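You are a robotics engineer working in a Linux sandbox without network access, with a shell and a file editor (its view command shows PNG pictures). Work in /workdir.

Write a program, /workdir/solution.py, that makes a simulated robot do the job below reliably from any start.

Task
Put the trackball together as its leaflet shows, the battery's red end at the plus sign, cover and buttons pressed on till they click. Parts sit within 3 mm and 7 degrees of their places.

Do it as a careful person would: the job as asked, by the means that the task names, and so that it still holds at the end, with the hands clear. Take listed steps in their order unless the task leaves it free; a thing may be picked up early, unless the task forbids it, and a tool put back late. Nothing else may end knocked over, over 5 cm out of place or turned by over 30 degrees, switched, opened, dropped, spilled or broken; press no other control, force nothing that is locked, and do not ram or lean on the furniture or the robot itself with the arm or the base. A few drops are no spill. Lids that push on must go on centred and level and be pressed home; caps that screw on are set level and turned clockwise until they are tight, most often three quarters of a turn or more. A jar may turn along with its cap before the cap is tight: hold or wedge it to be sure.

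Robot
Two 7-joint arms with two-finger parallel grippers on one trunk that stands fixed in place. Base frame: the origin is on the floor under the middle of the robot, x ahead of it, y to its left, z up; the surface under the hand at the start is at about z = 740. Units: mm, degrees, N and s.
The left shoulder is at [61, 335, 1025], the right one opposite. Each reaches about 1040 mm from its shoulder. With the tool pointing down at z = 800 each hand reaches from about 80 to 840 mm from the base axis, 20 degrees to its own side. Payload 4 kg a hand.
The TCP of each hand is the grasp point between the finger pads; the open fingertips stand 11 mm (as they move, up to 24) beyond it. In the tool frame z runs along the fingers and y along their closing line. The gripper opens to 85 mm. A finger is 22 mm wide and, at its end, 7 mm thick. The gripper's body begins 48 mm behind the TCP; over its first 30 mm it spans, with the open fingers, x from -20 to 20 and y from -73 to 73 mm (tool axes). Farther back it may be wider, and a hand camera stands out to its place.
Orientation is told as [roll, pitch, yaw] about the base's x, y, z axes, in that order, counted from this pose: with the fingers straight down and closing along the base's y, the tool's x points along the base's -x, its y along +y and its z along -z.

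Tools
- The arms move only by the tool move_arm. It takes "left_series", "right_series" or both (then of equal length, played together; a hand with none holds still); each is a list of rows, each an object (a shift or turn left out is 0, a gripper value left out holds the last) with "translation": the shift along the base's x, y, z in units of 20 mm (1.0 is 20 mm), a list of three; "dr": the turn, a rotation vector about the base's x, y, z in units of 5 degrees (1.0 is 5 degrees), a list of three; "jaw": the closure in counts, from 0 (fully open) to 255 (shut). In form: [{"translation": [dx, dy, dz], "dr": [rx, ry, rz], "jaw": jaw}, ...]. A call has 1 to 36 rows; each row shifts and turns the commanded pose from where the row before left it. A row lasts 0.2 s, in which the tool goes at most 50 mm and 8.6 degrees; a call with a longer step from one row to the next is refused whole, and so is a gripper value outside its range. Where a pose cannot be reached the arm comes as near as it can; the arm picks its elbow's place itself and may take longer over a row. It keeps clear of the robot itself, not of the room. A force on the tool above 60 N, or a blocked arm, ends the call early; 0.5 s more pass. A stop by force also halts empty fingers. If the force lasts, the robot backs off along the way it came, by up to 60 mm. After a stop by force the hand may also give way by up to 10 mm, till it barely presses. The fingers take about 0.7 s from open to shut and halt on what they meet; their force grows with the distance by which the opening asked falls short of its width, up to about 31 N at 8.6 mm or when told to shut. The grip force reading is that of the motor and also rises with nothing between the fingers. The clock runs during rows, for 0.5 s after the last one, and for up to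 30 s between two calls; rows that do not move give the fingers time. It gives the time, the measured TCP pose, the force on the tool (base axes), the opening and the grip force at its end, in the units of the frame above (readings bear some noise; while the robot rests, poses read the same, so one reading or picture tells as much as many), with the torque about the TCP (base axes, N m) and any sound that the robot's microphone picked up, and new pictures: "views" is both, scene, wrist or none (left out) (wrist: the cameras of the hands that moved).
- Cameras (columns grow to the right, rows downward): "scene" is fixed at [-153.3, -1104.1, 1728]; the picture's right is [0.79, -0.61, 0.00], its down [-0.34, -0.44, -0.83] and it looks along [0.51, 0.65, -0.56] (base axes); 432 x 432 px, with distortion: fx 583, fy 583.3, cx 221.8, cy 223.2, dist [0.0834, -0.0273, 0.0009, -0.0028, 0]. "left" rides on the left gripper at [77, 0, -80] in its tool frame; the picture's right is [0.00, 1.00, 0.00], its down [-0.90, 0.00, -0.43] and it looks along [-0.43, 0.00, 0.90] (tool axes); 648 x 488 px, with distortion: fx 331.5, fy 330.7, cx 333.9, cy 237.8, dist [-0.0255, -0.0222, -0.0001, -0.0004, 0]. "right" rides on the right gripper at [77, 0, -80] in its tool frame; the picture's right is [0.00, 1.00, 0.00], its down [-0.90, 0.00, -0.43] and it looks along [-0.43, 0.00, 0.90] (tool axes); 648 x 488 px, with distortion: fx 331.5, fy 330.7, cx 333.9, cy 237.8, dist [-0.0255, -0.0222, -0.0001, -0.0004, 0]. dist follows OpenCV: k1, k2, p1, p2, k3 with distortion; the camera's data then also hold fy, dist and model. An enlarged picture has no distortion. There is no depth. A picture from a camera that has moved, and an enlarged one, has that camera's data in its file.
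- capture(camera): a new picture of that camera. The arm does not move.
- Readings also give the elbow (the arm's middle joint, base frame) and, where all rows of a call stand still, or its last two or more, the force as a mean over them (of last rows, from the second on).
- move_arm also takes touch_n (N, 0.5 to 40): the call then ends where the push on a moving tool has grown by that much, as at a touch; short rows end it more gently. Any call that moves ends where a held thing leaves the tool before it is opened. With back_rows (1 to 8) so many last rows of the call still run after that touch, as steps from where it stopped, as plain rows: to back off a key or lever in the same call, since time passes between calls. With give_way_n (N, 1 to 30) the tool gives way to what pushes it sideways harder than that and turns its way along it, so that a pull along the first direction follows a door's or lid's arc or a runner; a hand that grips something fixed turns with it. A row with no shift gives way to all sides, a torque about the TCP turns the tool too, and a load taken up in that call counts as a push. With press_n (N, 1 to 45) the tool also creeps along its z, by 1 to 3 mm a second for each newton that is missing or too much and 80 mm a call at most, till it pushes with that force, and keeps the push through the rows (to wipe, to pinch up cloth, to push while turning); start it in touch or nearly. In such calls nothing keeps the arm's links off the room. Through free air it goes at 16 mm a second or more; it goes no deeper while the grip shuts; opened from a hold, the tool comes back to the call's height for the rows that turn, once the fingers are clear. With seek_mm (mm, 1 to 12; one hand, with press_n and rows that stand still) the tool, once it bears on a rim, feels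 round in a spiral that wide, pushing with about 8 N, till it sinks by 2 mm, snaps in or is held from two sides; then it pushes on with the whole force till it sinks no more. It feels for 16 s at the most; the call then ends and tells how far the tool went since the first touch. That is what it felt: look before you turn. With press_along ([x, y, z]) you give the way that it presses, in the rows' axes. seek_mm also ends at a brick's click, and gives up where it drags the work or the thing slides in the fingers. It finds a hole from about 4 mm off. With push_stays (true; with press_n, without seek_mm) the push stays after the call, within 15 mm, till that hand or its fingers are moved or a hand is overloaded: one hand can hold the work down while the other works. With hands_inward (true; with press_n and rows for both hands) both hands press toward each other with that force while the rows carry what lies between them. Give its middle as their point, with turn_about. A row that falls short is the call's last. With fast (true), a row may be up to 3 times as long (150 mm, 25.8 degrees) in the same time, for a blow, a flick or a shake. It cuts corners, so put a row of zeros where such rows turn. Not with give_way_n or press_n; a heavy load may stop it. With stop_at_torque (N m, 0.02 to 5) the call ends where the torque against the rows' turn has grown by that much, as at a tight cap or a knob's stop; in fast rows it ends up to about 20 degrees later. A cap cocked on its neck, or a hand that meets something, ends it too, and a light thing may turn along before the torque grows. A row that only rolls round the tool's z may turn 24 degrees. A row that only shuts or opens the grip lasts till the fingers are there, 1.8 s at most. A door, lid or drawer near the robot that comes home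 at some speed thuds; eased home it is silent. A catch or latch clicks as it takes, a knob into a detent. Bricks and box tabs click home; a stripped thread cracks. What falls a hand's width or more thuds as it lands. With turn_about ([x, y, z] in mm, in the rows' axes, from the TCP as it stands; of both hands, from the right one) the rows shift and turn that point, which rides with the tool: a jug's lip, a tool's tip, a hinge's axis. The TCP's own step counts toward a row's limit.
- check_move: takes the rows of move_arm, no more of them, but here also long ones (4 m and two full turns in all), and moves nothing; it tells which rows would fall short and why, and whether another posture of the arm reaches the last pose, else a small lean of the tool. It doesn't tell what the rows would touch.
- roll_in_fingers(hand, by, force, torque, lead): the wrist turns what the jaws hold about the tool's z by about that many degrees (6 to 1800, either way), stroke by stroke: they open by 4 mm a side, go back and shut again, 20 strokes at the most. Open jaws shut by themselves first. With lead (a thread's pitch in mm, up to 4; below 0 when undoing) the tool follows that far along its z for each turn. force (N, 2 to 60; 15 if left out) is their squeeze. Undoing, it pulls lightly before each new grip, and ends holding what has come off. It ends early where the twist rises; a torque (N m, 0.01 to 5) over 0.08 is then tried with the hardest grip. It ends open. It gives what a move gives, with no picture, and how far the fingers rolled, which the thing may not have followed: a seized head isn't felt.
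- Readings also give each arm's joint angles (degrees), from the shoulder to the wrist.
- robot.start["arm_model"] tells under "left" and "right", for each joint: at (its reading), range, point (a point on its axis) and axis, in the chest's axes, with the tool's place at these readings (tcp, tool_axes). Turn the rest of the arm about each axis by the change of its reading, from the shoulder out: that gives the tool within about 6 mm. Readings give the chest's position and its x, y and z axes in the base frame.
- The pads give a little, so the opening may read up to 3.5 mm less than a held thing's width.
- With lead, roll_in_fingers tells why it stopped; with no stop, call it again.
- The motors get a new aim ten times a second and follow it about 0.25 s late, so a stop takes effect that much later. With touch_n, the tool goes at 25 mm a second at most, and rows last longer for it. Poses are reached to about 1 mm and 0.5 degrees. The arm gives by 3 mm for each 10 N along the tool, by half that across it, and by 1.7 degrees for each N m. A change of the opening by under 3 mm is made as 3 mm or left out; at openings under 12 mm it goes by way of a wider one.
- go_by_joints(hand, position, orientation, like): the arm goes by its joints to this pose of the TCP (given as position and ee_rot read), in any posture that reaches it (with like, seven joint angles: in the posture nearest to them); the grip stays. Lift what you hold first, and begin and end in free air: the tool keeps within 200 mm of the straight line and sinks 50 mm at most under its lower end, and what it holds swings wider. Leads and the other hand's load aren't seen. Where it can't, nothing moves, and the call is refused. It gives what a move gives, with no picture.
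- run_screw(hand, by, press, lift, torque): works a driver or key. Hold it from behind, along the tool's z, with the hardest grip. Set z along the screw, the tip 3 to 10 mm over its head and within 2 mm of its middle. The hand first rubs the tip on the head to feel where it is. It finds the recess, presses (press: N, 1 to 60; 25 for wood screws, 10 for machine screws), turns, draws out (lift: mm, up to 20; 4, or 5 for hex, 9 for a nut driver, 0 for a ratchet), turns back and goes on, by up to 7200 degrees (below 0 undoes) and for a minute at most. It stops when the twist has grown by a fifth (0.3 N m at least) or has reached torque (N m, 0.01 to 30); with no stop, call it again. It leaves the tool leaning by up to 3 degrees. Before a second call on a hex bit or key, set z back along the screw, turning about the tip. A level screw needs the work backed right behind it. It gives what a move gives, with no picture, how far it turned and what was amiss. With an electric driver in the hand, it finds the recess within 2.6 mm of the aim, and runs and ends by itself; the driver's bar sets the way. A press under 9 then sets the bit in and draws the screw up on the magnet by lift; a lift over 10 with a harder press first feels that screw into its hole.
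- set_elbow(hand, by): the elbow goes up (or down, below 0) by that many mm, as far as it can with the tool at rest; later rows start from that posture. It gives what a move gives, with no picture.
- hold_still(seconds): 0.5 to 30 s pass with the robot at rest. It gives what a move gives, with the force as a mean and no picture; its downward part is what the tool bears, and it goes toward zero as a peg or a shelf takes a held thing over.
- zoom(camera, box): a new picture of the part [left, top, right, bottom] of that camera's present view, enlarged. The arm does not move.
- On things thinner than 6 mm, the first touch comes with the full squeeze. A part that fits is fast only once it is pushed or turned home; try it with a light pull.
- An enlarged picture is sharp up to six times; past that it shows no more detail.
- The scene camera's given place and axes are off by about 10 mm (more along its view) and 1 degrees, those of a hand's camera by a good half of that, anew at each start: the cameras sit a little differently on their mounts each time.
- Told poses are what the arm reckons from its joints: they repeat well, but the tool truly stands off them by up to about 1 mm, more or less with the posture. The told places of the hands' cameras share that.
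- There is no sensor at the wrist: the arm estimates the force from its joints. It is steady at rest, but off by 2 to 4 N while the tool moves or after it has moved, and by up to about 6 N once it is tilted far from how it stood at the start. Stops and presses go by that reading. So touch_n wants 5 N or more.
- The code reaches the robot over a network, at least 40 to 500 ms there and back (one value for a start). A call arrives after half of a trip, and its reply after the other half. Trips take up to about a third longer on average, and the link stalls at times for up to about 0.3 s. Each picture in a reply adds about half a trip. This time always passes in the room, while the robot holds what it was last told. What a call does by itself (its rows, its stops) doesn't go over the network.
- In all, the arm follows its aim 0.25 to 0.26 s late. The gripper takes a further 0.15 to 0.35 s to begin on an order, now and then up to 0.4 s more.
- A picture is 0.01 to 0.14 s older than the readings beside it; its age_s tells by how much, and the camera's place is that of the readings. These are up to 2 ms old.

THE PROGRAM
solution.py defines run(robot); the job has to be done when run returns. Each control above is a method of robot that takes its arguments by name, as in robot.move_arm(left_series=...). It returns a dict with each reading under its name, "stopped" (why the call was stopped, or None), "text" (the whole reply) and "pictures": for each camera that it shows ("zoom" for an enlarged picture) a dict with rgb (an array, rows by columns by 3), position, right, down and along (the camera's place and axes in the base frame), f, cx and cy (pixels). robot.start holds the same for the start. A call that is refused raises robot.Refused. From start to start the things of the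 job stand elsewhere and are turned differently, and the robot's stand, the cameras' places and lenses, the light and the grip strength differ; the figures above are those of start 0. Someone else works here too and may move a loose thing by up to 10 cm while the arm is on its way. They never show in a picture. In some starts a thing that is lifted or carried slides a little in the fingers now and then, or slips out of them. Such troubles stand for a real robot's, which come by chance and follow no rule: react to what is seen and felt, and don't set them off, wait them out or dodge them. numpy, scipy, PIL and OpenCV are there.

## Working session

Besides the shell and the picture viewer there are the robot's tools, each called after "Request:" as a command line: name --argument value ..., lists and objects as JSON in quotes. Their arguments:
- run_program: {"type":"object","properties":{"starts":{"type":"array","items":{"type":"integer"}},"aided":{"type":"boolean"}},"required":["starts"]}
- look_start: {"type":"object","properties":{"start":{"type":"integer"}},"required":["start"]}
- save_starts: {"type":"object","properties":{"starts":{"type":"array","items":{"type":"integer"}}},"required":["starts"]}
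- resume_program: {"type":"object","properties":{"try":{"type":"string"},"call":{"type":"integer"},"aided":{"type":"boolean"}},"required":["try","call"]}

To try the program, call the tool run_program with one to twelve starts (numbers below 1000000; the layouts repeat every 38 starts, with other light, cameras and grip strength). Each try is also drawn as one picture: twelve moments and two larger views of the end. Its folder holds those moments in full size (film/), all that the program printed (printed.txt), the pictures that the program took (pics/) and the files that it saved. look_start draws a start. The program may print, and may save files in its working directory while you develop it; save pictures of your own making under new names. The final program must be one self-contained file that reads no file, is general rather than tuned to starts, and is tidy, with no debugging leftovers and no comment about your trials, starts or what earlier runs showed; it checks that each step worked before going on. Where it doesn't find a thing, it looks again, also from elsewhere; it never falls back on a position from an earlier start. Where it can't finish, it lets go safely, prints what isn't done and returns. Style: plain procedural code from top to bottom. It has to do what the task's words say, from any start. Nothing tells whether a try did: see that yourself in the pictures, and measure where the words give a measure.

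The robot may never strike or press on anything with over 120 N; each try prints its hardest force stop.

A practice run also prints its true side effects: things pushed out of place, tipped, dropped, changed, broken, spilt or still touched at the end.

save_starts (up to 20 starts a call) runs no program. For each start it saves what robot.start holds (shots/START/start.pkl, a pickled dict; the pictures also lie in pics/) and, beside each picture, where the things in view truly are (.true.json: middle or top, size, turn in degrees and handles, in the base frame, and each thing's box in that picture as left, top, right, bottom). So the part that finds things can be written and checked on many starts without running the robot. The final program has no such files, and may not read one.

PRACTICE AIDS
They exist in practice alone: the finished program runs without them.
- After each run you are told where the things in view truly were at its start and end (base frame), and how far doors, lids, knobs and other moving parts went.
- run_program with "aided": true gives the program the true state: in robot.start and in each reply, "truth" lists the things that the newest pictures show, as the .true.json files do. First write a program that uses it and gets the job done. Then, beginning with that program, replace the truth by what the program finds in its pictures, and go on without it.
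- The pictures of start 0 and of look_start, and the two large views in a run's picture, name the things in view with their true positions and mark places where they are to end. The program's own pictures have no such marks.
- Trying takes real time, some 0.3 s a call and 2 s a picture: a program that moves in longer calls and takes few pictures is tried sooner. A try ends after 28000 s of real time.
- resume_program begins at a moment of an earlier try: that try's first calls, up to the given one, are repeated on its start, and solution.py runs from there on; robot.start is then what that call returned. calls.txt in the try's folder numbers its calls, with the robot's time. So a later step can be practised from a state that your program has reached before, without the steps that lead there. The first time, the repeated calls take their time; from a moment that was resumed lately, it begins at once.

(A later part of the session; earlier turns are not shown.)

```bash
cd /workdir/dev && sed -n 331,640p g_job.py; cat z_notes.py x_drop.py rep.py
```

```text
    if share > 0.45 and norm(step_between(held, pose)[:3]) > 0.7:
        plan["held"] = pose
    return share > 0.45


def carry(job, plan, pose):
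    """Carries the held part to a pose. Tells whether it got there with it."""
    load = placed(SHAPES[plan["part"]["kind"]], plan["held"])
    return travel(job, plan["hand"], pose @ inverse(plan["held"]), load, but=plan["part"]) and holding(job, plan)


def held_pose(job, plan):
    return tool_pose(job, plan["hand"]) @ plan["held"]


def shift_held(job, plan, point, stride=25.0, **options):
    """Shifts the held part to a point without turning it."""
    tool = shift(*(point - held_pose(job, plan)[:3, 3])) @ tool_pose(job, plan["hand"])
    return move_to(job, plan["hand"], tool, stride, **options)


def lower(job, plan, point):
    """Lowers the held part toward a point till it touches, and takes the push off again."""
    if not shift_held(job, plan, point, 5.0, touch_n=7)["stopped"]:
        shortfall = held_pose(job, plan)[2, 3] - point[2]
        if shortfall > 1.5:
            shift_held(job, plan, held_pose(job, plan)[:3, 3] + [0, 0, shortfall])


def let_go(job, plan):
    """Opens the fingers a little and draws them up."""
    hand = plan["hand"]
    plan["part"]["pose"] = plain(plan["part"]["kind"], held_pose(job, plan))
    set_fingers(job, hand, opening(job, hand) + 5)
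    move_to(job, hand, backed_off(tool_pose(job, hand), 40), 10.0)


def set_down(job, plan, goals):
    """Sets the held part down at the handiest of the goals. Tells whether it still had it to set down."""
    hand, part = plan["hand"], plan["part"]
    tools = np.array(goals) @ inverse(plan["held"])
    costs = stance_costs(hand, raised(tools, 3), plan["width"]) + np.linalg.norm(tools[:, :3, 3] - tool_pose(job, hand)[:3, 3], axis=1) / 200
    goal = goals[best_stance(job, raised(tools, 3), costs, plan["width"], surroundings(job, part))[1]]
    note("  set down", goal[:3, 3])
    if carry(job, plan, raised(goal, 35)) and measure_held(job, plan):
        carry(job, plan, raised(goal, 12))
    if holding(job, plan):
        lower(job, plan, np.r_[held_pose(job, plan)[:2, 3], goal[2, 3] - 10])
    if not holding(job, plan):
        return False
    let_go(job, plan)
    return True


def put_back(job, plan):
    """Sets the held part down where it came from, or else on a free spot."""
    part = plan["part"]
    spots = [shift(*spot) @ turn(z=angle) @ WAYSIDE_RESTS[part["kind"]][0] for spot in free_spots(job, part, 3) for angle in range(0, 360, 30)]
    return set_down(job, plan, [plan["start"]] * (not (spots and on_base(job, plan["start"]))) + spots)


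# ---------------------------------------------------------------------------
# Fitting a part
# ---------------------------------------------------------------------------

ENTRY = {"sensor": 12, "battery": 17, "cup": 9, "cover": 17, "button": 9, "ball": 16}  # this high, a part is clear of its seat
ENTERED = {"sensor": 5.5, "battery": 5, "cup": 5, "cover": 8, "button": 6.8, "ball": 16}  # lower than this, it is on its way in
PRESS_AT = {"cover": 24, "button": 22}  # the parts that click, and the height of their tops
HIDDEN_BY = {"sensor": "cup", "battery": "cover", "cup": "ball"}
# Where to feel for the seat, along and across the part.
FEELERS = [(0, 0), (0, 0.5), (0, -0.5), (-0.8, 0), (0.8, 0), (0, 1.0), (0, -1.0), (-1.8, 0), (1.8, 0), (0, -1.8), (0, 1.8),
           (1.6, 0.8), (-1.6, 0.8), (-1.6, -0.8), (1.6, -0.8), (3.2, 0), (-3.2, 0), (0, 2.8), (0, -2.8)]


def misfit(kind, pose, seat):
    """How far a part is from a seat, in mm and in degrees."""
    spin = min((step_between(plain(kind, same), pose)[3:] for same in same_poses(kind, [seat])), key=norm)
    return norm(middle_of(kind, pose) - middle_of(kind, seat)), norm(spin[:2] if SYMMETRY[kind] > 2 else spin)


def seat_under(job, part, distance, angle):
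    """The free seat that a loose part is within this distance and angle of, or None."""
    for seat in free_seats(job, part["kind"]):
        if np.all(np.array(misfit(part["kind"], part["pose"], seat)) < [distance, angle]):
            return seat
    return None


def least_fall(job, plan, tool):
    """How far above its seat the part has to be let go for the fingers to stay clear; None if that is too far."""
    solids, most = surroundings(job, plan["part"]), MAY_FALL.get(plan["part"]["kind"], 0.0)
    if stance_costs(plan["hand"], raised(tool, most + 1.5)[None], plan["width"])[0] == np.inf:
        return None
    for fall, gap in [(fall, 1.0) for fall in np.arange(0, most + 0.6, 0.5 if most else 1.0)] + [(most + 1.0 if most else 0.0, -1.5)]:
        if clearance(hand_shape(min(plan["width"] + 5, 85)), raised(tool, fall), solids) > gap:
            return fall
    return None


def line_up(job, plan, seat):
    """Brings the held part to just above its seat, measuring part and base on the way. Tells whether all is well."""
    kind, hand = plan["part"]["kind"], plan["hand"]
    for height in (max(ENTRY[kind] + 10, TABLE + 40 - lowest(SHAPES[kind], plan["goal"])), ENTRY[kind] + 3):
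        if not (carry(job, plan, raised(job["base"] @ seat, height)) and measure_held(job, plan)):
            return False
        view = look(job, hand)
        job["sure"] = measure_base(job, [view], placed(SHAPES[kind], view["tool"] @ plan["held"]))
        if not job["sure"] or least_fall(job, plan, job["base"] @ seat @ inverse(plan["held"])) is None:
            return False
    return True


def insert(job, plan):
    """Lowers the held part into its seat, feeling around where it lands on a rim. Tells whether it went in."""
    kind, clicks = plan["part"]["kind"], job["clicks"]
    seat = inverse(job["base"]) @ plan["goal"]
    for feelers in (FEELERS[:5], FEELERS):
        if not line_up(job, plan, seat):
            return False
        goal, height = job["base"] @ seat, ENTRY[kind] - 2
        fall = least_fall(job, plan, goal @ inverse(plan["held"]))
        if norm(step_between(held_pose(job, plan), goal)[3:]) > 0.9:
            move_to(job, plan["hand"], raised(goal, ENTRY[kind] + 3) @ inverse(plan["held"]))
        for along, across in feelers:
            point = apply(goal, [along, across, 0])
            shift_held(job, plan, point + [0, 0, height + 2.5])
            note("    above", inverse(goal)[:3, :3] @ step_between(goal, held_pose(job, plan))[:3], step_between(goal, held_pose(job, plan))[3:])
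            lower(job, plan, point + [0, 0, fall or -4])
            height = held_pose(job, plan)[2, 3] - goal[2, 3]
            note("  lowered", (along, across), inverse(goal)[:3, :3] @ step_between(goal, held_pose(job, plan))[:3], "fall", fall, job["readings"][plan["hand"] + "_ft_force"])
            if not holding(job, plan):
                return False
            if height < max(ENTERED[kind], fall + 1.3) or job["clicks"] > clicks:
                return True
    return False


def pressing_pose(job, hand, part, along):
    """The tool pose at which the shut fingertips meet a part's top, this far along it from the middle."""
    point = apply(part["pose"], [along, 0, PRESS_AT[part["kind"]]])
    stances = list(itertools.product((0, 90, 180, 270), (0, 8, -8, 16, -16, 24, -24)))
    tools = np.array([tool_at(*point, heading(part["pose"]) + yaw, lean) @ shift(9 * np.sign(lean), 0, -fingertip(0))
                      for yaw, lean in stances])
    costs = stance_costs(hand, tools, 0) + [norm(step_between(tool_pose(job, hand), tool)[3:]) / 300 for tool in tools]
    costs += [1.0 + (yaw % 180 > 0) if lean else 0.0 for yaw, lean in stances]
    cost, best = best_stance(job, tools, costs, 0, surroundings(job, part))
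    return (cost, hand, tools[best])


def press(job, hand, tool, limit):
    """Presses down from a pose till a click is heard, the force is at its limit or the fingers slide, and eases off again."""
    clicks, idle = job["clicks"], np.array(job["readings"][hand + "_ft_force"], float)
    asked, force = np.zeros(3), np.zeros(3)
    while job["clicks"] == clicks and force[2] < limit and asked[2] > -48:
        step = np.r_[np.sign(force[:2]) * np.maximum(abs(force[:2]) - 2.5, 0) / 4, -4.0 if force[2] < limit - 12 else -2.5]
        reply = command(job, "move_arm", **{hand + "_series": [{"translation": (step / 20).tolist()}, {}]})
        asked, force = asked + step, reply[hand + "_ft_force"] - idle
        gone = step_between(tool, tool_pose(job, hand))
        note("    press", force, gone[:3])
        if reply["stopped"] or norm(gone[:2]) > 4 or gone[2] < -9:
            break
    command(job, "move_arm", **{hand + "_series": [{"translation": ((-asked + [0, 0, 15]) / 80).tolist()}] * 4})
    return job["clicks"] > clicks


def click_in(job, part):
    """Presses a part that lies in its seat: in the middle, then toward its ends. Tells whether it clicked."""
    for along, limit in ((0, 33), (10, 36), (-10, 36), (0, 42)):
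        options = [pressing_pose(job, hand, part, along) for hand in SIDE]
        cost, hand, tool = min(options, key=lambda option: option[0] + 1.5 * (option[1] != job["working"]))
        note("  press with", hand, cost, angles_of(tool))
        if cost < np.inf and travel(job, hand, raised(tool, 20), width=0):
            set_fingers(job, hand, 0)
            move_to(job, hand, raised(tool, 3), 10.0, touch_n=8)
            if press(job, hand, tool, limit):
                return True
    return False


def check_fitted(job, views):
    """Strikes from the list those fitted parts that lie open and are no longer in their seats. Tells whether all are."""
    kinds = [kind for kind, _ in job["fitted"] if kind in HIDDEN_BY]
    covered = [kind for kind, _ in job["fitted"]] + [part["kind"] for part in job["loose"] if on_base(job, part["pose"])]
    for kind in kinds:
        if HIDDEN_BY[kind] not in covered:
            seat, rest = job["base"] @ SEATS[kind][0], [entry for entry in job["fitted"] if entry[0] != kind]
            pose, share = measure_part(job, kind, seat, views, surroundings(dict(job, fitted=rest)))
            note("  still", kind, share, misfit(kind, pose, seat))
            if share > 0.6 and np.any(np.array(misfit(kind, pose, seat)) > [3.5, 8.0]) or 0 < share < 0.3:
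                job["fitted"] = rest
                return False
    return True


def inspect(job, part=None):
    """Measures the base and a part on it, and sees that the fitted parts are still in place. Tells whether all is as thought."""
    views = look_at_base(job, job["working"] or "left", 2)
    job["sure"] = measure_base(job, views)
    if job["sure"] and part:
        part["pose"], share = measure_part(job, part["kind"], part["pose"], views, surroundings(job, part))
        note("  inspect", part["kind"], share, [misfit(part["kind"], part["pose"], job["base"] @ seat) for seat in SEATS[part["kind"]]], truth_of(job, part["kind"], part["pose"]))
        job["sure"] = share > 0.5
    job["sure"] = job["sure"] and check_fitted(job, views)
    if not job["sure"]:
        job["lost at"] = raised(job["base"], 16)[:3, 3]
    return job["sure"]


def tick_off(job, part, seat):
    job["loose"] = [other for other in job["loose"] if other is not part]
    job["fitted"].append((part["kind"], inverse(job["base"]) @ seat))


def finish(job, part, clicked=False):
    """Checks a part that has been let go in its seat, presses it home if it clicks, and ticks it off."""
    kind, part["checked"] = part["kind"], True
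    seat = seat_under(job, part, 7.0, 15.0) if clicked or inspect(job, part) else None
    if seat is None:
        return
    if kind not in PRESS_AT:
        if kind == "ball" or seat_under(job, part, 2.6, 7.0) is not None:
            tick_off(job, part, seat)
    elif clicked or click_in(job, part):
        tick_off(job, part, seat)
        inspect(job)
    else:
        inspect(job, part)


def plan_for(job, kind):
    """The best way to bring a part of a kind to its seat, or else toward it; None if there is none."""
    parts, seats = [part for part in job["loose"] if part["kind"] == kind], free_seats(job, kind)
    plans = [plan for plan in (plan_move(job, part, seats) for part in parts) if plan]
    if all(plan["cost"] > 15 for plan in plans):
        plans += [plan for plan in (plan_detour(job, part, seats) for part in parts) if plan]
    return min(plans, key=lambda plan: plan["cost"], default=None)


def move_part(job, plan):
    """Takes a part and brings it to its seat or its wayside spot; where that fails, it is set down again."""
    if not pick(job, plan):
        return
    clicks, part = job["clicks"], plan["part"]
    if not plan["detour"] and insert(job, plan):
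        let_go(job, plan)
        finish(job, part, job["clicks"] > clicks)
    elif not (holding(job, plan) and (set_down(job, plan, [plan["goal"]]) if plan["detour"] else put_back(job, plan))):
        job["sure"], job["lost at"] = False, np.r_[held_pose(job, plan)[:2, 3], TABLE + 12]


def advance(job, kind):
    """One attempt at fitting a part of a kind. Tells whether there was anything to try."""
    for part in job["loose"]:
        if part["kind"] == kind and not part.get("checked") and seat_under(job, part, 7.0, 20.0) is not None:
            finish(job, part)
            return True
    plan = plan_for(job, kind)
    note("PLAN", kind, *([plan["hand"], plan["width"], angles_of(plan["start"] @ plan["grip"]), angles_of(plan["goal"] @ plan["grip"]), inverse(plan["grip"])[:3, 3], plan["cost"], plan["detour"]] if plan else []))
    if plan is not None:
        move_part(job, plan)
    return plan is not None


def new_job(robot):
    """All that is known and kept track of while the job is done."""
    job = {"robot": robot, "readings": dict(robot.start), "working": None, "clicks": 0,
           "calibrated": set(), "mounts": {hand: np.zeros(6) for hand in SIDE}, "offsets": {hand: np.zeros(6) for hand in SIDE},
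           "base": None, "leaflets": [], "loose": [], "fitted": [], "work area": None,
           "sure": False, "lost at": None, "failed grips": [], "vain looks": []}
    job["biases"] = {hand: make_view(robot.start["pictures"][hand], hand, 0)["tool"][:3, 3] - read_tool(job, hand)[:3, 3]
                     for hand in SIDE}
    return job


def run(robot):
    job = new_job(robot)
    for hand in SIDE:
        swing_to_parking(job, hand)
    fruitless = 0
    for _ in range(40):
        if not missing(job) or fruitless == 4:
            break
        fitted, surveyed = len(job["fitted"]), not job["sure"]
        job["sure"] = job["sure"] or survey(job, fruitless > 0)
        if job["sure"] and advance(job, missing(job)[0]):
            fruitless = 0
        else:
            job["sure"], fruitless = False, fruitless + surveyed
        note("SETBACK", missing(job)[:1]) if len(job["fitted"]) <= fitted else None
    if job["working"]:
        park(job, job["working"])
    print("Not fitted: " + ", ".join(missing(job)) if missing(job) else "The trackball is assembled.")


import pickle
np.set_printoptions(precision=2, suppress=True, linewidth=200)
LOG = {"views": 0, "clock": 0.0, "file": open("notes.txt", "w")}
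def fmt(a):
    if isinstance(a, float): return "%.2f" % a
    if isinstance(a, list):
        try: return str(np.array(a, float)).replace("\n", "")
        except Exception: return str(a)
    return str(a)
def note(*args):
    print("%6.1f v%d" % (LOG["clock"], LOG["views"]), *map(fmt, args), flush=True, file=LOG["file"])
    if args[0] in ("SETBACK",): print(LOG["clock"], *args)
def note_view(job, view):
    v = {k: view[k] for k in view if k != "rgb"}
    v.update(rgb=cv2.imencode(".png", view["rgb"])[1], clock=LOG["clock"], mounts={h: m.copy() for h, m in job["mounts"].items()}, base=job["base"],
             fitted=list(job["fitted"]), loose=[dict(p) for p in job["loose"]], leaflets=job["leaflets"], truth=job["readings"].get("truth"))
    with open("views.pkl", "ab") as f: pickle.dump(v, f)
    LOG["views"] += 1
def note_reply(job, name, arguments, reply):
    LOG["clock"] = reply.get("clock", LOG["clock"])
    odd = [l[:260] for l in reply["text"].split("\n") if name not in ("capture", "zoom") and not l.startswith(("left", "right", "clock", "chest")) and l.strip()]
    if odd: note("    [%s]" % name, odd)
def note_state(job):
    note("base", job["base"][:3, 3], heading(job["base"]), "leaflet", [f[:2, 3] for f in job["leaflets"]])
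    for p in job["loose"]: note("  ", p["kind"], p["pose"][:3, 3], heading(p["pose"]), "up", p["pose"][2, :3])
NAMES = {"sensor": "sensor board", "battery": "blue battery", "cup": "bearing cup", "cover": "palm cover", "button": "click button", "ball": "trackball ball"}
MID = {"sensor": 5, "battery": 0, "cup": 8, "cover": 12, "button": 11, "ball": 0}
def truth_of(job, kind, pose=None):
    T = [t for t in job["readings"].get("truth") or [] if NAMES[kind].split()[-1] == t["name"].split()[-1]]
    if not T: return ""
    if pose is None: return [(t["centre"], t["yaw"], t["tilt"]) for t in T]
    c = apply(pose, [0, 0, MID[kind]]); t = min(T, key=lambda t: norm(c - t["centre"]))
    return "ERR %s tilt true %s est %.1f" % (c - t["centre"], t["tilt"], math.degrees(math.asin(abs(pose[2, 0])) if kind == "battery" else math.acos(np.clip(pose[2, 2], -1, 1))))

_carry, _follow = carry, follow
DROP = {"done": [], "now": None, "rng": None}
DROP_KINDS = ["sensor", "battery", "cup", "cover", "button", "ball"]
def carry(job, plan, pose):
    key = (plan["part"]["kind"], len(job["fitted"]))
    if DROP["rng"] is None: DROP["rng"] = np.random.default_rng(int(job["robot"].start["pictures"]["left"]["rgb"].sum()))
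    if key not in DROP["done"] and key[0] in DROP_KINDS:
        DROP["done"].append(key); DROP["now"] = plan
    return _carry(job, plan, pose)
def follow(job, hand, path, width=None, **options):
    plan = DROP["now"]
    if plan is None or plan["hand"] != hand: return _follow(job, hand, path, width, **options)
    DROP["now"] = None
    rng = DROP["rng"]; f = rng.uniform(0.1, 1.0) if rng.random() < 0.6 else rng.uniform(0.75, 1.0)
    k = max(2, round(f * len(path))); path = path[:k]
    if len(path) > 30: _follow(job, hand, path[:-10]); path = path[-10:]
    rows = []
    for start, end in zip([tool_pose(job, hand)] + path, path):
        step = step_between(start, end)
        rows.append({"translation": (step[:3] / 20).tolist(), "dr": (step[3:] / 5).tolist()})
    rows[max(len(rows) - 3, 0)]["jaw"] = jaw_counts(min(opening(job, hand) + 8, 85))
    reply = command(job, "move_arm", **{hand + "_series": rows + [{}, {}]})
    set_fingers(job, hand, 0)
    note("DROPPED", plan["part"]["kind"], f, "at", held_pose(job, plan)[:3, 3], "rel", (inverse(job["base"]) @ held_pose(job, plan))[:3, 3], "opening", opening(job, hand))
    return dict(reply, stopped="left the tool")
_note_state = note_state
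def note_state(job):
    _note_state(job)
    kind = missing(job)[0]
    note("TRUTH", kind, truth_of(job, kind), [truth_of(job, kind, p["pose"]) for p in job["loose"] if p["kind"] == kind])
import sys,glob,re
for d in sorted(glob.glob('/workdir/runs/%s*'%sys.argv[1]),key=lambda d:int(d.split('start')[1])):
    L=open(d+'/notes.txt').read().split('\n');s=int(d.split('start')[1])
    cnt=lambda k:sum(k in l for l in L)
    out='%d(L%d) snaps %d presses %d lowered %d miss %d pop %d other-sounds %s'%(s,s%38,cnt('snap'),cnt('press with'),cnt('lowered'),cnt('MISS'),cnt('pop'),[re.sub(r'.*heard','',l)[:20]+'@'+l.split()[0] for l in L if 'heard' in l and 'snap' not in l])
    tr=[float(l.split()[-1]) for l in L if 'track' in l and 0]
    low={k:min([float(re.search(p,l)[1]) for l in L if re.search(p,l)] or [9]) for k,p in (('track',r'track.*?\] ([0-9.]+)'),('held',r'  held \[.*?\] ([0-9.]+)'),('base',r'   base \[.*?\] ([0-9.]+)'),('insp',r'inspect \w+ ([0-9.]+)'),('still',r'still \w+ ([0-9.]+)'))}
    print(out,' '.join('%s %d'%(k,100*v) for k,v in low.items()))
    for i,l in enumerate(L):
        if 'SETBACK' in l:
            prev=[x for x in L[max(0,i-6):i] if 'candidate' not in x][-2:]
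            print('    ',l.split()[0],l.split()[-1],'<-',' ;; '.join(re.sub(r' +',' ',' '.join(x.split()[2:]))[:70] for x in prev))
```

Request:
run_program --starts '[178,179,180,181,182,183,184,186,187,189]'

```text
start 178: the program ran to its end; ended at 443 s after 274 calls; force stops 0; side effects: none; picture: runs/035_start178/film.png
truly, at the start (base frame, mm): trackball base middle [679.0, 73.0, 754.0], turned -82.0 degrees; sensor board middle [627.0, 226.0, 745.0], turned 8.0 degrees; blue battery middle [690.0, 203.0, 751.0], turned -93.0 degrees; bearing cup middle [540.0, 275.0, 748.0], turned 143.0 degrees; trackball ball middle [708.0, -7.0, 762.0], turned -33.0 degrees; palm cover middle [574.0, -102.0, 752.0], turned -111.0 degrees; click button middle [661.0, -43.0, 758.0], turned -91.0 degrees; click button middle [675.0, -134.0, 751.0], turned 104.0 degrees; wax tin middle [601.0, 355.0, 758.0], turned -90.0 degrees; oil bottle middle [601.0, 428.0, 778.0], turned -90.0 degrees; card cradle middle [690.0, 203.0, 744.0], turned -93.0 degrees; polish bottle middle [601.0, 495.0, 793.0], turned -90.0 degrees; yellow switch box middle [406.0, -285.0, 758.0], turned -98.0 degrees; red spring box middle [501.0, -285.0, 758.0], turned -85.0 degrees; green damper box middle [596.0, -285.0, 758.0], turned -93.0 degrees; button holder middle [661.0, -65.0, 747.0], turned -91.0 degrees
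truly, at the end (base frame, mm): trackball base middle [679.0, 73.0, 754.0], turned -82.0 degrees; sensor board middle [705.0, 76.0, 755.0], turned -82.0 degrees; bearing cup middle [705.0, 78.0, 769.0], turned -149.0 degrees; trackball ball middle [705.0, 78.0, 782.0], turned 65.0 degrees; palm cover middle [636.0, 68.0, 763.0], turned 98.0 degrees; click button middle [707.0, 30.0, 763.0], turned -83.0 degrees; click button middle [694.0, 123.0, 763.0], turned 98.0 degrees; teal keycap box middle [396.0, -395.0, 758.0], turned -86.0 degrees; brown carton left bottom flap middle [391.0, -575.0, 748.0], turned to 0.0 degrees (shut 90.0, open 0.0); purple cable box middle [491.0, -395.0, 758.0], turned -96.0 degrees; brown carton left wall middle [476.0, -575.0, 748.0], turned to 2.0 degrees (shut 90.0, open 0.0); brown carton front bottom flap middle [387.0, -610.0, 742.0], turned to 0.0 degrees (shut 90.0, open 0.0); polish bottle middle [601.0, 495.0, 793.0], turned -90.0 degrees; yellow switch box middle [406.0, -285.0, 758.0], turned -98.0 degrees; brown carton middle [476.0, -610.0, 742.0], turned -90.0 degrees; oil bottle middle [601.0, 428.0, 778.0], turned -90.0 degrees
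truly, parts that move: brown carton left bottom flap turns from 90 (shut) to 0 (open) degrees: 0 at the start, 0 to 0 on the way, 0 at the end; brown carton left wall turns from 90 (shut) to 0 (open) degrees: 2 at the start, 2 to 2 on the way, 2 at the end; brown carton front bottom flap turns from 90 (shut) to 0 (open) degrees: 0 at the start, 0 to 0 on the way, 0 at the end; brown carton left top flap turns from 90 (shut) to 0 (open) degrees: 0 at the start, 0 to 0 on the way, 0 at the end
75.9 SETBACK ['sensor']
162.2 SETBACK ['battery']
The trackball is assembled.

start 179: the program ran to its end; ended at 394 s after 229 calls; force stops 0; side effects: none; picture: runs/035_start179/film.png
truly, at the start (base frame, mm): trackball base middle [599.0, 138.0, 754.0], turned -89.0 degrees; sensor board middle [516.0, 334.0, 745.0], turned -143.0 degrees; blue battery middle [634.0, 263.0, 751.0], turned -89.0 degrees; bearing cup middle [467.0, 137.0, 748.0], turned 122.0 degrees; trackball ball middle [635.0, -50.0, 766.0], turned -97.0 degrees; palm cover middle [468.0, -56.0, 752.0], turned 41.0 degrees; click button middle [553.0, -14.0, 758.0], turned -80.0 degrees; click button middle [561.0, -57.0, 758.0], turned -80.0 degrees; red spring box middle [401.0, -235.0, 758.0], turned -85.0 degrees; green damper box middle [496.0, -235.0, 758.0], turned -93.0 degrees; yellow switch box middle [306.0, -235.0, 758.0], turned -98.0 degrees; wax tin middle [501.0, 405.0, 758.0], turned -90.0 degrees; button holder middle [557.0, -35.0, 747.0], turned -80.0 degrees; purple cable box middle [391.0, -345.0, 758.0], turned -96.0 degrees; orange stabiliser box middle [486.0, -345.0, 758.0], turned -87.0 degrees; oil bottle middle [501.0, 478.0, 778.0], turned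 -90.0 degrees
truly, at the end (base frame, mm): trackball base middle [599.0, 138.0, 754.0], turned -89.0 degrees; bearing cup middle [625.0, 139.0, 769.0], turned -175.0 degrees; trackball ball middle [625.0, 139.0, 782.0], turned 174.0 degrees; palm cover middle [556.0, 137.0, 763.0], turned -88.0 degrees; click button middle [622.0, 92.0, 763.0], turned -88.0 degrees; click button middle [620.0, 186.0, 763.0], turned -89.0 degrees; polish bottle middle [501.0, 545.0, 793.0], turned -90.0 degrees; oil bottle middle [501.0, 478.0, 778.0], turned -90.0 degrees; brown carton left wall middle [376.0, -525.0, 748.0], turned to 2.0 degrees (shut 90.0, open 0.0); brown carton left top flap middle [461.0, -525.0, 748.0], turned to 0.0 degrees (shut 90.0, open 0.0); purple cable box middle [391.0, -345.0, 758.0], turned -96.0 degrees; brown carton left bottom flap middle [291.0, -525.0, 748.0], turned to 0.0 degrees (shut 90.0, open 0.0); wax tin middle [501.0, 405.0, 758.0], turned -90.0 degrees; brown carton middle [376.0, -560.0, 742.0], turned -90.0 degrees; teal keycap box middle [296.0, -345.0, 758.0], turned -86.0 degrees; brown carton front top flap middle [465.0, -560.0, 742.0], turned to 0.0 degrees (shut 90.0, open 0.0)
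truly, parts that move: brown carton left wall turns from 90 (shut) to 0 (open) degrees: 2 at the start, 2 to 2 on the way, 2 at the end; brown carton left top flap turns from 90 (shut) to 0 (open) degrees: 0 at the start, 0 to 0 on the way, 0 at the end; brown carton left bottom flap turns from 90 (shut) to 0 (open) degrees: 0 at the start, 0 to 0 on the way, 0 at the end; brown carton front top flap turns from 90 (shut) to 0 (open) degrees: 0 at the start, 0 to 0 on the way, 0 at the end
The trackball is assembled.

start 180: the program ran to its end; ended at 686 s after 338 calls; force stops 0; side effects: none; picture: runs/035_start180/film.png
truly, at the start (base frame, mm): trackball base middle [581.0, 60.0, 754.0], turned -90.0 degrees; sensor board middle [520.0, 185.0, 745.0], turned -16.0 degrees; blue battery middle [535.0, 278.0, 747.0], turned -69.0 degrees; bearing cup middle [454.0, 93.0, 748.0], turned 65.0 degrees; trackball ball middle [649.0, -90.0, 766.0], turned -96.0 degrees; palm cover middle [478.0, -126.0, 752.0], turned 138.0 degrees; click button middle [467.0, -7.0, 751.0], turned -88.0 degrees; click button middle [574.0, -149.0, 751.0], turned 90.0 degrees; wax tin middle [501.0, 355.0, 758.0], turned -90.0 degrees; oil bottle middle [501.0, 428.0, 778.0], turned -90.0 degrees; card cradle middle [641.0, 200.0, 744.0], turned -90.0 degrees; polish bottle middle [501.0, 495.0, 793.0], turned -90.0 degrees; red spring box middle [401.0, -285.0, 758.0], turned -85.0 degrees; green damper box middle [496.0, -285.0, 758.0], turned -93.0 degrees; button holder middle [561.0, -85.0, 747.0], turned -90.0 degrees; yellow switch box middle [306.0, -285.0, 758.0], turned -98.0 degrees
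truly, at the end (base frame, mm): trackball base middle [581.0, 60.0, 754.0], turned -90.0 degrees; sensor board middle [607.0, 59.0, 755.0], turned 90.0 degrees; bearing cup middle [608.0, 60.0, 769.0], turned 129.0 degrees; trackball ball middle [649.0, -90.0, 766.0], turned -96.0 degrees; palm cover middle [538.0, 60.0, 763.0], turned -90.0 degrees; click button middle [603.0, 13.0, 763.0], turned 90.0 degrees; click button middle [600.0, 64.0, 783.0], turned -46.0 degrees; polish bottle middle [501.0, 495.0, 793.0], turned -90.0 degrees; purple cable box middle [391.0, -395.0, 758.0], turned -96.0 degrees; oil bottle middle [501.0, 428.0, 778.0], turned -90.0 degrees; teal keycap box middle [296.0, -395.0, 758.0], turned -86.0 degrees; orange stabiliser box middle [486.0, -395.0, 758.0], turned -87.0 degrees; brown carton left wall middle [376.0, -575.0, 748.0], turned to 2.0 degrees (shut 90.0, open 0.0); brown carton left top flap middle [461.0, -575.0, 748.0], turned to 0.0 degrees (shut 90.0, open 0.0); brown carton left bottom flap middle [291.0, -575.0, 748.0], turned to 0.0 degrees (shut 90.0, open 0.0); wax tin middle [501.0, 355.0, 758.0], turned -90.0 degrees
truly, parts that move: brown carton left wall turns from 90 (shut) to 0 (open) degrees: 2 at the start, 2 to 2 on the way, 2 at the end; brown carton left top flap turns from 90 (shut) to 0 (open) degrees: 0 at the start, 0 to 0 on the way, 0 at the end; brown carton left bottom flap turns from 90 (shut) to 0 (open) degrees: 0 at the start, 0 to 0 on the way, 0 at the end
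142.6 SETBACK ['cup']
338.1 SETBACK ['button']
368.9 SETBACK ['button']
459.7 SETBACK ['button']
555.4 SETBACK ['button']
650.6 SETBACK ['button']
Not fitted: button, ball

start 181: the program ran to its end; ended at 442 s after 268 calls; force stops 0; side effects: none; picture: runs/035_start181/film.png
truly, at the start (base frame, mm): trackball base middle [512.0, -5.0, 754.0], turned 175.0 degrees; sensor board middle [493.0, -161.0, 745.0], turned -97.0 degrees; blue battery middle [561.0, 108.0, 747.0], turned -23.0 degrees; bearing cup middle [575.0, 171.0, 748.0], turned 87.0 degrees; trackball ball middle [632.0, -75.0, 762.0], turned -68.0 degrees; palm cover middle [480.0, -249.0, 752.0], turned -139.0 degrees; click button middle [561.0, -163.0, 758.0], turned -90.0 degrees; click button middle [561.0, -207.0, 758.0], turned -90.0 degrees; button holder middle [561.0, -185.0, 747.0], turned -90.0 degrees; wax tin middle [501.0, 255.0, 758.0], turned -90.0 degrees; ball stand middle [631.0, -185.0, 744.0], turned -90.0 degrees; oil bottle middle [501.0, 328.0, 778.0], turned -90.0 degrees; green damper box middle [496.0, -385.0, 758.0], turned -93.0 degrees; polish bottle middle [501.0, 395.0, 793.0], turned -90.0 degrees; card cradle middle [641.0, 100.0, 744.0], turned -90.0 degrees; red spring box middle [401.0, -385.0, 758.0], turned -85.0 degrees
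truly, at the end (base frame, mm): trackball base middle [512.0, -5.0, 754.0], turned 175.0 degrees; sensor board middle [510.0, -31.0, 755.0], turned -5.0 degrees; blue battery middle [516.0, 37.0, 757.0], turned 175.0 degrees; bearing cup middle [510.0, -31.0, 769.0], turned 160.0 degrees; trackball ball middle [510.0, -31.0, 782.0], turned 3.0 degrees; palm cover middle [516.0, 38.0, 763.0], turned -5.0 degrees; click button middle [557.0, -31.0, 763.0], turned -5.0 degrees; click button middle [464.0, -23.0, 763.0], turned -5.0 degrees; purple cable box middle [391.0, -495.0, 758.0], turned -96.0 degrees; polish bottle middle [501.0, 395.0, 793.0], turned -90.0 degrees; red spring box middle [401.0, -385.0, 758.0], turned -85.0 degrees; teal keycap box middle [296.0, -495.0, 758.0], turned -86.0 degrees; orange stabiliser box middle [486.0, -495.0, 758.0], turned -87.0 degrees; yellow switch box middle [306.0, -385.0, 758.0], turned -98.0 degrees; green damper box middle [496.0, -385.0, 758.0], turned -93.0 degrees; oil bottle middle [501.0, 328.0, 778.0], turned -90.0 degrees
truly, parts that move: brown carton left wall turns from 90 (shut) to 0 (open) degrees: 2 at the start, 2 to 2 on the way, 2 at the end; brown carton left top flap turns from 90 (shut) to 0 (open) degrees: 0 at the start, 0 to 0 on the way, 0 at the end
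129.1 SETBACK ['battery']
313.1 SETBACK ['button']
The trackball is assembled.

start 182: the program ran to its end; ended at 521 s after 287 calls; force stops 0; side effects: none; picture: runs/035_start182/film.png
truly, at the start (base frame, mm): trackball base middle [541.0, 16.0, 754.0], turned 11.0 degrees; sensor board middle [463.0, 167.0, 745.0], turned 145.0 degrees; blue battery middle [646.0, 220.0, 747.0], turned -120.0 degrees; bearing cup middle [566.0, 208.0, 748.0], turned -19.0 degrees; trackball ball middle [639.0, -183.0, 762.0], turned -158.0 degrees; palm cover middle [474.0, -137.0, 752.0], turned -47.0 degrees; click button middle [560.0, -105.0, 758.0], turned -93.0 degrees; click button middle [558.0, -149.0, 758.0], turned -93.0 degrees; wax tin middle [501.0, 305.0, 758.0], turned -90.0 degrees; oil bottle middle [501.0, 378.0, 778.0], turned -90.0 degrees; green damper box middle [496.0, -335.0, 758.0], turned -93.0 degrees; polish bottle middle [501.0, 445.0, 793.0], turned -90.0 degrees; red spring box middle [401.0, -335.0, 758.0], turned -85.0 degrees; card cradle middle [641.0, 150.0, 744.0], turned -90.0 degrees; button holder middle [559.0, -127.0, 747.0], turned -93.0 degrees; orange stabiliser box middle [486.0, -445.0, 758.0], turned -87.0 degrees
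truly, at the end (base frame, mm): trackball base middle [540.0, 16.0, 754.0], turned 11.0 degrees; sensor board middle [535.0, 42.0, 755.0], turned 11.0 degrees; bearing cup middle [536.0, 42.0, 769.0], turned 142.0 degrees; trackball ball middle [536.0, 42.0, 782.0], turned -132.0 degrees; palm cover middle [549.0, -26.0, 763.0], turned -169.0 degrees; click button middle [490.0, 29.0, 763.0], turned 11.0 degrees; click button middle [582.0, 46.0, 763.0], turned -169.0 degrees; polish bottle middle [501.0, 445.0, 793.0], turned -90.0 degrees; purple cable box middle [391.0, -445.0, 758.0], turned -96.0 degrees; teal keycap box middle [296.0, -445.0, 758.0], turned -86.0 degrees; orange stabiliser box middle [486.0, -445.0, 758.0], turned -87.0 degrees; oil bottle middle [501.0, 378.0, 778.0], turned -90.0 degrees; red spring box middle [401.0, -335.0, 758.0], turned -85.0 degrees; yellow switch box middle [306.0, -335.0, 758.0], turned -98.0 degrees; brown carton left wall middle [376.0, -625.0, 748.0], turned to 2.0 degrees (shut 90.0, open 0.0); green damper box middle [496.0, -335.0, 758.0], turned -93.0 degrees
truly, parts that move: brown carton left wall turns from 90 (shut) to 0 (open) degrees: 2 at the start, 2 to 2 on the way, 2 at the end
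27.6 SETBACK ['sensor']
269.2 SETBACK ['cover']
The trackball is assembled.

start 183: the program ran to its end; ended at 379 s after 243 calls; force stops 0; side effects: none; picture: runs/035_start183/film.png
truly, at the start (base frame, mm): trackball base middle [523.0, 126.0, 754.0], turned 74.0 degrees; sensor board middle [643.0, 186.0, 745.0], turned 62.0 degrees; blue battery middle [631.0, 291.0, 751.0], turned -99.0 degrees; bearing cup middle [506.0, 292.0, 748.0], turned -111.0 degrees; trackball ball middle [624.0, -37.0, 766.0], turned -90.0 degrees; palm cover middle [543.0, -108.0, 752.0], turned 175.0 degrees; click button middle [525.0, 9.0, 758.0], turned -92.0 degrees; click button middle [524.0, -35.0, 758.0], turned -92.0 degrees; green damper box middle [496.0, -235.0, 758.0], turned -93.0 degrees; red spring box middle [401.0, -235.0, 758.0], turned -85.0 degrees; button holder middle [524.0, -13.0, 747.0], turned -92.0 degrees; ball stand middle [624.0, -37.0, 744.0], turned -90.0 degrees; orange stabiliser box middle [486.0, -345.0, 758.0], turned -87.0 degrees; purple cable box middle [391.0, -345.0, 758.0], turned -96.0 degrees; yellow switch box middle [306.0, -235.0, 758.0], turned -98.0 degrees; wax tin middle [501.0, 405.0, 758.0], turned -90.0 degrees
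truly, at the end (base frame, mm): trackball base middle [523.0, 126.0, 754.0], turned 74.0 degrees; bearing cup middle [497.0, 132.0, 769.0], turned 110.0 degrees; trackball ball middle [497.0, 132.0, 782.0], turned -18.0 degrees; palm cover middle [564.0, 114.0, 763.0], turned 74.0 degrees; click button middle [514.0, 177.0, 763.0], turned 74.0 degrees; click button middle [489.0, 87.0, 763.0], turned 74.0 degrees; polish bottle middle [501.0, 545.0, 793.0], turned -90.0 degrees; oil bottle middle [501.0, 478.0, 778.0], turned -90.0 degrees; brown carton left wall middle [376.0, -525.0, 748.0], turned to 2.0 degrees (shut 90.0, open 0.0); brown carton left top flap middle [461.0, -525.0, 748.0], turned to 0.0 degrees (shut 90.0, open 0.0); purple cable box middle [391.0, -345.0, 758.0], turned -96.0 degrees; brown carton left bottom flap middle [291.0, -525.0, 748.0], turned to 0.0 degrees (shut 90.0, open 0.0); brown carton middle [376.0, -560.0, 742.0], turned -90.0 degrees; wax tin middle [501.0, 405.0, 758.0], turned -90.0 degrees; teal keycap box middle [296.0, -345.0, 758.0], turned -86.0 degrees; brown carton front top flap middle [465.0, -560.0, 742.0], turned to 0.0 degrees (shut 90.0, open 0.0)
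truly, parts that move: brown carton left wall turns from 90 (shut) to 0 (open) degrees: 2 at the start, 2 to 2 on the way, 2 at the end; brown carton left top flap turns from 90 (shut) to 0 (open) degrees: 0 at the start, 0 to 0 on the way, 0 at the end; brown carton left bottom flap turns from 90 (shut) to 0 (open) degrees: 0 at the start, 0 to 0 on the way, 0 at the end; brown carton front top flap turns from 90 (shut) to 0 (open) degrees: 0 at the start, 0 to 0 on the way, 0 at the end; brown carton front bottom flap turns from 90 (shut) to 0 (open) degrees: 0 at the start, 0 to 0 on the way, 0 at the end
143.6 SETBACK ['cup']
The trackball is assembled.

start 184: the program ran to its end; ended at 402 s after 263 calls; force stops 0; side effects: none; picture: runs/035_start184/film.png
truly, at the start (base frame, mm): trackball base middle [671.0, -45.0, 754.0], turned -88.0 degrees; sensor board middle [555.0, 1.0, 745.0], turned 119.0 degrees; blue battery middle [755.0, 173.0, 747.0], turned 67.0 degrees; bearing cup middle [617.0, 89.0, 748.0], turned 180.0 degrees; trackball ball middle [744.0, -212.0, 766.0], turned -91.0 degrees; palm cover middle [579.0, -205.0, 752.0], turned -53.0 degrees; click button middle [673.0, -150.0, 758.0], turned -98.0 degrees; click button middle [683.0, -256.0, 751.0], turned -21.0 degrees; red spring box middle [501.0, -385.0, 758.0], turned -85.0 degrees; yellow switch box middle [406.0, -385.0, 758.0], turned -98.0 degrees; green damper box middle [596.0, -385.0, 758.0], turned -93.0 degrees; wax tin middle [601.0, 255.0, 758.0], turned -90.0 degrees; purple cable box middle [491.0, -495.0, 758.0], turned -96.0 degrees; button holder middle [670.0, -172.0, 747.0], turned -98.0 degrees; teal keycap box middle [396.0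, -495.0, 758.0], turned -86.0 degrees; oil bottle middle [601.0, 328.0, 778.0], turned -90.0 degrees
truly, at the end (base frame, mm): trackball base middle [671.0, -44.0, 754.0], turned -88.0 degrees; sensor board middle [697.0, -44.0, 755.0], turned -88.0 degrees; blue battery middle [628.0, -45.0, 757.0], turned -88.0 degrees; bearing cup middle [697.0, -44.0, 769.0], turned 43.0 degrees; trackball ball middle [697.0, -44.0, 782.0], turned -74.0 degrees; palm cover middle [628.0, -46.0, 763.0], turned -88.0 degrees; click button middle [694.0, -91.0, 763.0], turned 92.0 degrees; click button middle [692.0, 3.0, 763.0], turned -88.0 degrees; teal keycap box middle [396.0, -495.0, 758.0], turned -86.0 degrees; yellow switch box middle [406.0, -385.0, 758.0], turned -98.0 degrees; purple cable box middle [491.0, -495.0, 758.0], turned -96.0 degrees; red spring box middle [501.0, -385.0, 758.0], turned -85.0 degrees; orange stabiliser box middle [586.0, -495.0, 758.0], turned -87.0 degrees; brown carton left bottom flap middle [391.0, -675.0, 748.0], turned to 0.0 degrees (shut 90.0, open 0.0); green damper box middle [596.0, -385.0, 758.0], turned -93.0 degrees; brown carton left wall middle [476.0, -675.0, 748.0], turned to 2.0 degrees (shut 90.0, open 0.0)
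truly, parts that move: brown carton left bottom flap turns from 90 (shut) to 0 (open) degrees: 0 at the start, 0 to 0 on the way, 0 at the end; brown carton left wall turns from 90 (shut) to 0 (open) degrees: 2 at the start, 2 to 2 on the way, 2 at the end
168.8 SETBACK ['cup']
The trackball is assembled.

start 186: the program ran to its end; ended at 593 s after 324 calls; force stops 0; side effects: none; picture: runs/035_start186/film.png
truly, at the start (base frame, mm): trackball base middle [587.0, -37.0, 754.0], turned -91.0 degrees; sensor board middle [487.0, 116.0, 745.0], turned -113.0 degrees; blue battery middle [597.0, 72.0, 751.0], turned -84.0 degrees; bearing cup middle [558.0, 163.0, 748.0], turned -55.0 degrees; trackball ball middle [640.0, -237.0, 762.0], turned -61.0 degrees; palm cover middle [475.0, -195.0, 752.0], turned 93.0 degrees; click button middle [474.0, -87.0, 751.0], turned 133.0 degrees; click button middle [598.0, -163.0, 751.0], turned -21.0 degrees; green damper box middle [496.0, -385.0, 758.0], turned -93.0 degrees; red spring box middle [401.0, -385.0, 758.0], turned -85.0 degrees; orange stabiliser box middle [486.0, -495.0, 758.0], turned -87.0 degrees; purple cable box middle [391.0, -495.0, 758.0], turned -96.0 degrees; wax tin middle [501.0, 255.0, 758.0], turned -90.0 degrees; button holder middle [561.0, -185.0, 747.0], turned -90.0 degrees; yellow switch box middle [306.0, -385.0, 758.0], turned -98.0 degrees; ball stand middle [631.0, -185.0, 744.0], turned -90.0 degrees
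truly, at the end (base frame, mm): trackball base middle [587.0, -37.0, 754.0], turned -91.0 degrees; sensor board middle [613.0, -36.0, 755.0], turned 89.0 degrees; bearing cup middle [613.0, -35.0, 769.0], turned 4.0 degrees; trackball ball middle [640.0, -237.0, 762.0], turned -61.0 degrees; click button middle [608.0, -84.0, 763.0], turned 90.0 degrees; click button middle [587.0, -126.0, 766.0], turned 70.0 degrees; purple cable box middle [391.0, -495.0, 758.0], turned -96.0 degrees; polish bottle middle [501.0, 395.0, 793.0], turned -90.0 degrees; red spring box middle [401.0, -385.0, 758.0], turned -85.0 degrees; teal keycap box middle [296.0, -495.0, 758.0], turned -86.0 degrees; orange stabiliser box middle [486.0, -495.0, 758.0], turned -87.0 degrees; yellow switch box middle [306.0, -385.0, 758.0], turned -98.0 degrees; green damper box middle [496.0, -385.0, 758.0], turned -93.0 degrees; oil bottle middle [501.0, 328.0, 778.0], turned -90.0 degrees; brown carton left wall middle [376.0, -675.0, 748.0], turned to 2.0 degrees (shut 90.0, open 0.0); brown carton left top flap middle [461.0, -675.0, 748.0], turned to 0.0 degrees (shut 90.0, open 0.0)
truly, parts that move: brown carton left wall turns from 90 (shut) to 0 (open) degrees: 2 at the start, 2 to 2 on the way, 2 at the end; brown carton left top flap turns from 90 (shut) to 0 (open) degrees: 0 at the start, 0 to 0 on the way, 0 at the end
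287.5 SETBACK ['button']
315.6 SETBACK ['button']
384.1 SETBACK ['button']
467.5 SETBACK ['button']
557.9 SETBACK ['button']
Not fitted: button, ball

start 187: the program ran to its end; ended at 475 s after 248 calls; force stops 0; side effects: none; picture: runs/035_start187/film.png
truly, at the start (base frame, mm): trackball base middle [578.0, 122.0, 754.0], turned -92.0 degrees; sensor board middle [525.0, 309.0, 745.0], turned 15.0 degrees; blue battery middle [619.0, 313.0, 747.0], turned -17.0 degrees; bearing cup middle [477.0, -1.0, 748.0], turned -169.0 degrees; trackball ball middle [630.0, -24.0, 766.0], turned -95.0 degrees; palm cover middle [447.0, -100.0, 752.0], turned -8.0 degrees; click button middle [553.0, -12.0, 757.0], turned 2.0 degrees; click button middle [555.0, -76.0, 758.0], turned -89.0 degrees; wax tin middle [501.0, 405.0, 758.0], turned -90.0 degrees; oil bottle middle [501.0, 478.0, 778.0], turned -90.0 degrees; card cradle middle [641.0, 250.0, 744.0], turned -90.0 degrees; polish bottle middle [501.0, 545.0, 793.0], turned -90.0 degrees; red spring box middle [401.0, -235.0, 758.0], turned -85.0 degrees; green damper box middle [496.0, -235.0, 758.0], turned -93.0 degrees; care box middle [701.0, 465.0, 755.0], turned -90.0 degrees; button holder middle [555.0, -54.0, 747.0], turned -89.0 degrees
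truly, at the end (base frame, mm): trackball base middle [578.0, 122.0, 754.0], turned -92.0 degrees; bearing cup middle [604.0, 120.0, 769.0], turned -111.0 degrees; trackball ball middle [604.0, 120.0, 782.0], turned 173.0 degrees; palm cover middle [535.0, 124.0, 763.0], turned -92.0 degrees; click button middle [602.0, 168.0, 763.0], turned 88.0 degrees; click button middle [598.0, 74.0, 763.0], turned 88.0 degrees; oil bottle middle [501.0, 478.0, 778.0], turned -90.0 degrees; brown carton left wall middle [376.0, -525.0, 748.0], turned to 2.0 degrees (shut 90.0, open 0.0); brown carton left top flap middle [461.0, -525.0, 748.0], turned to 0.0 degrees (shut 90.0, open 0.0); purple cable box middle [391.0, -345.0, 758.0], turned -96.0 degrees; brown carton left bottom flap middle [291.0, -525.0, 748.0], turned to 0.0 degrees (shut 90.0, open 0.0); brown carton middle [376.0, -560.0, 742.0], turned -90.0 degrees; wax tin middle [501.0, 405.0, 758.0], turned -90.0 degrees; teal keycap box middle [296.0, -345.0, 758.0], turned -86.0 degrees; brown carton front top flap middle [465.0, -560.0, 742.0], turned to 0.0 degrees (shut 90.0, open 0.0); orange stabiliser box middle [486.0, -345.0, 758.0], turned -87.0 degrees
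truly, parts that move: brown carton left wall turns from 90 (shut) to 0 (open) degrees: 2 at the start, 2 to 2 on the way, 2 at the end; brown carton left top flap turns from 90 (shut) to 0 (open) degrees: 0 at the start, 0 to 0 on the way, 0 at the end; brown carton left bottom flap turns from 90 (shut) to 0 (open) degrees: 0 at the start, 0 to 0 on the way, 0 at the end; brown carton front top flap turns from 90 (shut) to 0 (open) degrees: 0 at the start, 0 to 0 on the way, 0 at the end
171.1 SETBACK ['cup']
The trackball is assembled.

start 189: the program ran to its end; ended at 354 s after 228 calls; force stops 0; side effects: none; picture: runs/035_start189/film.png
truly, at the start (base frame, mm): trackball base middle [653.0, 67.0, 754.0], turned 144.0 degrees; sensor board middle [556.0, 282.0, 745.0], turned -98.0 degrees; blue battery middle [711.0, 262.0, 747.0], turned 164.0 degrees; bearing cup middle [621.0, 261.0, 748.0], turned 99.0 degrees; trackball ball middle [733.0, -105.0, 766.0], turned -85.0 degrees; palm cover middle [576.0, -78.0, 752.0], turned -12.0 degrees; click button middle [661.0, -63.0, 758.0], turned -90.0 degrees; click button middle [662.0, -151.0, 751.0], turned 64.0 degrees; red spring box middle [501.0, -285.0, 758.0], turned -85.0 degrees; green damper box middle [596.0, -285.0, 758.0], turned -93.0 degrees; yellow switch box middle [406.0, -285.0, 758.0], turned -98.0 degrees; purple cable box middle [491.0, -395.0, 758.0], turned -96.0 degrees; orange stabiliser box middle [586.0, -395.0, 758.0], turned -87.0 degrees; button holder middle [661.0, -85.0, 747.0], turned -90.0 degrees; teal keycap box middle [396.0, -395.0, 758.0], turned -86.0 degrees; wax tin middle [601.0, 355.0, 758.0], turned -90.0 degrees
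truly, at the end (base frame, mm): trackball base middle [653.0, 67.0, 754.0], turned 144.0 degrees; sensor board middle [638.0, 46.0, 755.0], turned -36.0 degrees; bearing cup middle [638.0, 46.0, 769.0], turned -43.0 degrees; trackball ball middle [638.0, 46.0, 782.0], turned -151.0 degrees; palm cover middle [678.0, 101.0, 763.0], turned -36.0 degrees; click button middle [678.0, 21.0, 763.0], turned -37.0 degrees; click button middle [602.0, 77.0, 763.0], turned 144.0 degrees; teal keycap box middle [396.0, -395.0, 758.0], turned -86.0 degrees; brown carton left bottom flap middle [391.0, -575.0, 748.0], turned to 0.0 degrees (shut 90.0, open 0.0); purple cable box middle [491.0, -395.0, 758.0], turned -96.0 degrees; brown carton left wall middle [476.0, -575.0, 748.0], turned to 2.0 degrees (shut 90.0, open 0.0); brown carton front bottom flap middle [387.0, -610.0, 742.0], turned to 0.0 degrees (shut 90.0, open 0.0); polish bottle middle [601.0, 495.0, 793.0], turned -90.0 degrees; yellow switch box middle [406.0, -285.0, 758.0], turned -98.0 degrees; brown carton middle [476.0, -610.0, 742.0], turned -90.0 degrees; oil bottle middle [601.0, 428.0, 778.0], turned -90.0 degrees
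truly, parts that move: brown carton left bottom flap turns from 90 (shut) to 0 (open) degrees: 0 at the start, 0 to 0 on the way, 0 at the end; brown carton left wall turns from 90 (shut) to 0 (open) degrees: 2 at the start, 2 to 2 on the way, 2 at the end; brown carton front bottom flap turns from 90 (shut) to 0 (open) degrees: 0 at the start, 0 to 0 on the way, 0 at the end
The trackball is assembled.
```

```bash
cd /workdir/dev && cat n2.sh; ./n2.sh 035_start180 300 470 170 | grep -v candidate | head -70
```

```text
#!/bin/bash
# notes of a run between two times, without the routine lines
awk -v a=$2 -v b=$3 '$1>=a && $1<=b' /workdir/runs/$1/notes.txt | grep -vE "candidate|held first|    above|  closed " | grep -vE "^ *[0-9.]+ v[0-9]+ (base|   (sensor|battery|cup|cover|ball))" | sed -E 's/ other \[.*//; s/\[move_arm\] .."?stopped in row ([0-9]+).{14}(.{28}).*/STOP \1 \2/; s/ +/ /g; s/^ //' | cut -c1-${4:-150}
303.4 v69 press [-0.7 1.8 2.2] [0.62 0.15 0.64]
304.5 v69 press [-0.9 2.6 6.1] [ 0.72 -0.15 0.44]
305.6 v69 [move_arm] ['heard: snap']
305.6 v69 press [-1.4 3. 12.2] [ 0.42 -0.25 -0.36]
311.8 v71 base [-0.06 0.17 0.14 -0.02 0.02 0.07] 0.98 246
311.8 v71 still cup 0.78 (1.5921101806229532, 0.6977938820248286)
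311.8 v71 PLAN button right 20 [179.89 -0. -0. ] [-0.18 0. 0. ] [ 0. 0. 39.34] 5.17 False
324.6 v72 track button 1 [-0.71 -0.33 -0.73 0.08 0.74 0.34] 1.00 [ 0.3 -0.03 0.73 -0.08 -0.74 -0.07] 1.00
326.4 v73 track button 1 [-0.09 -0.2 -0.03 -1.49 1.29 0.37] 1.00 [ 0.29 0.49 0.03 1.49 -1.29 -0.06] 1.00
326.4 v73 track button 2 [-0.91 0.13 -0.82 1.04 2.24 -0.43] 1.00 [ 0.8 -0.32 0.82 -1.04 -2.23 0.26] 0.99
326.4 v73 pick at [ 572.78 -149.77 740. ] 0.30 open 34 
330.1 v73 down [-0.56 0.24 0.56 -0.13 -0.01 -0.52]
331.5 v74 grip [ 0. 0.01 -0.08 -0.01 -0.17 -0.12] 1.00 
338.1 v74 STOP 22 the held thing left the too
338.1 v74 MISS right [ 4.51 33.65 -11.93 0.4 -0.04 23.3 ] [ 28.7 64.5 -26.9 42.3 24.8 77.4 109.8]
338.1 v74 SETBACK ['button']
368.9 v83 base [ 0. -0.12 -0.18 0.01 0.07 -0.03] 0.89 968
368.9 v83 button [592.54 55.56 781.42] 147.64 up [0.35 0.92 0.16]
368.9 v83 PLAN button
368.9 v83 SETBACK ['button']
459.7 v102 base [ 0.01 -0.27 -0.12 0. 0.19 -0.02] 0.90 1680
459.7 v102 button [592.63 55.33 782.22] 146.94 up [0.35 0.93 0.1 ]
459.7 v102 PLAN button
459.7 v102 SETBACK ['button']
```

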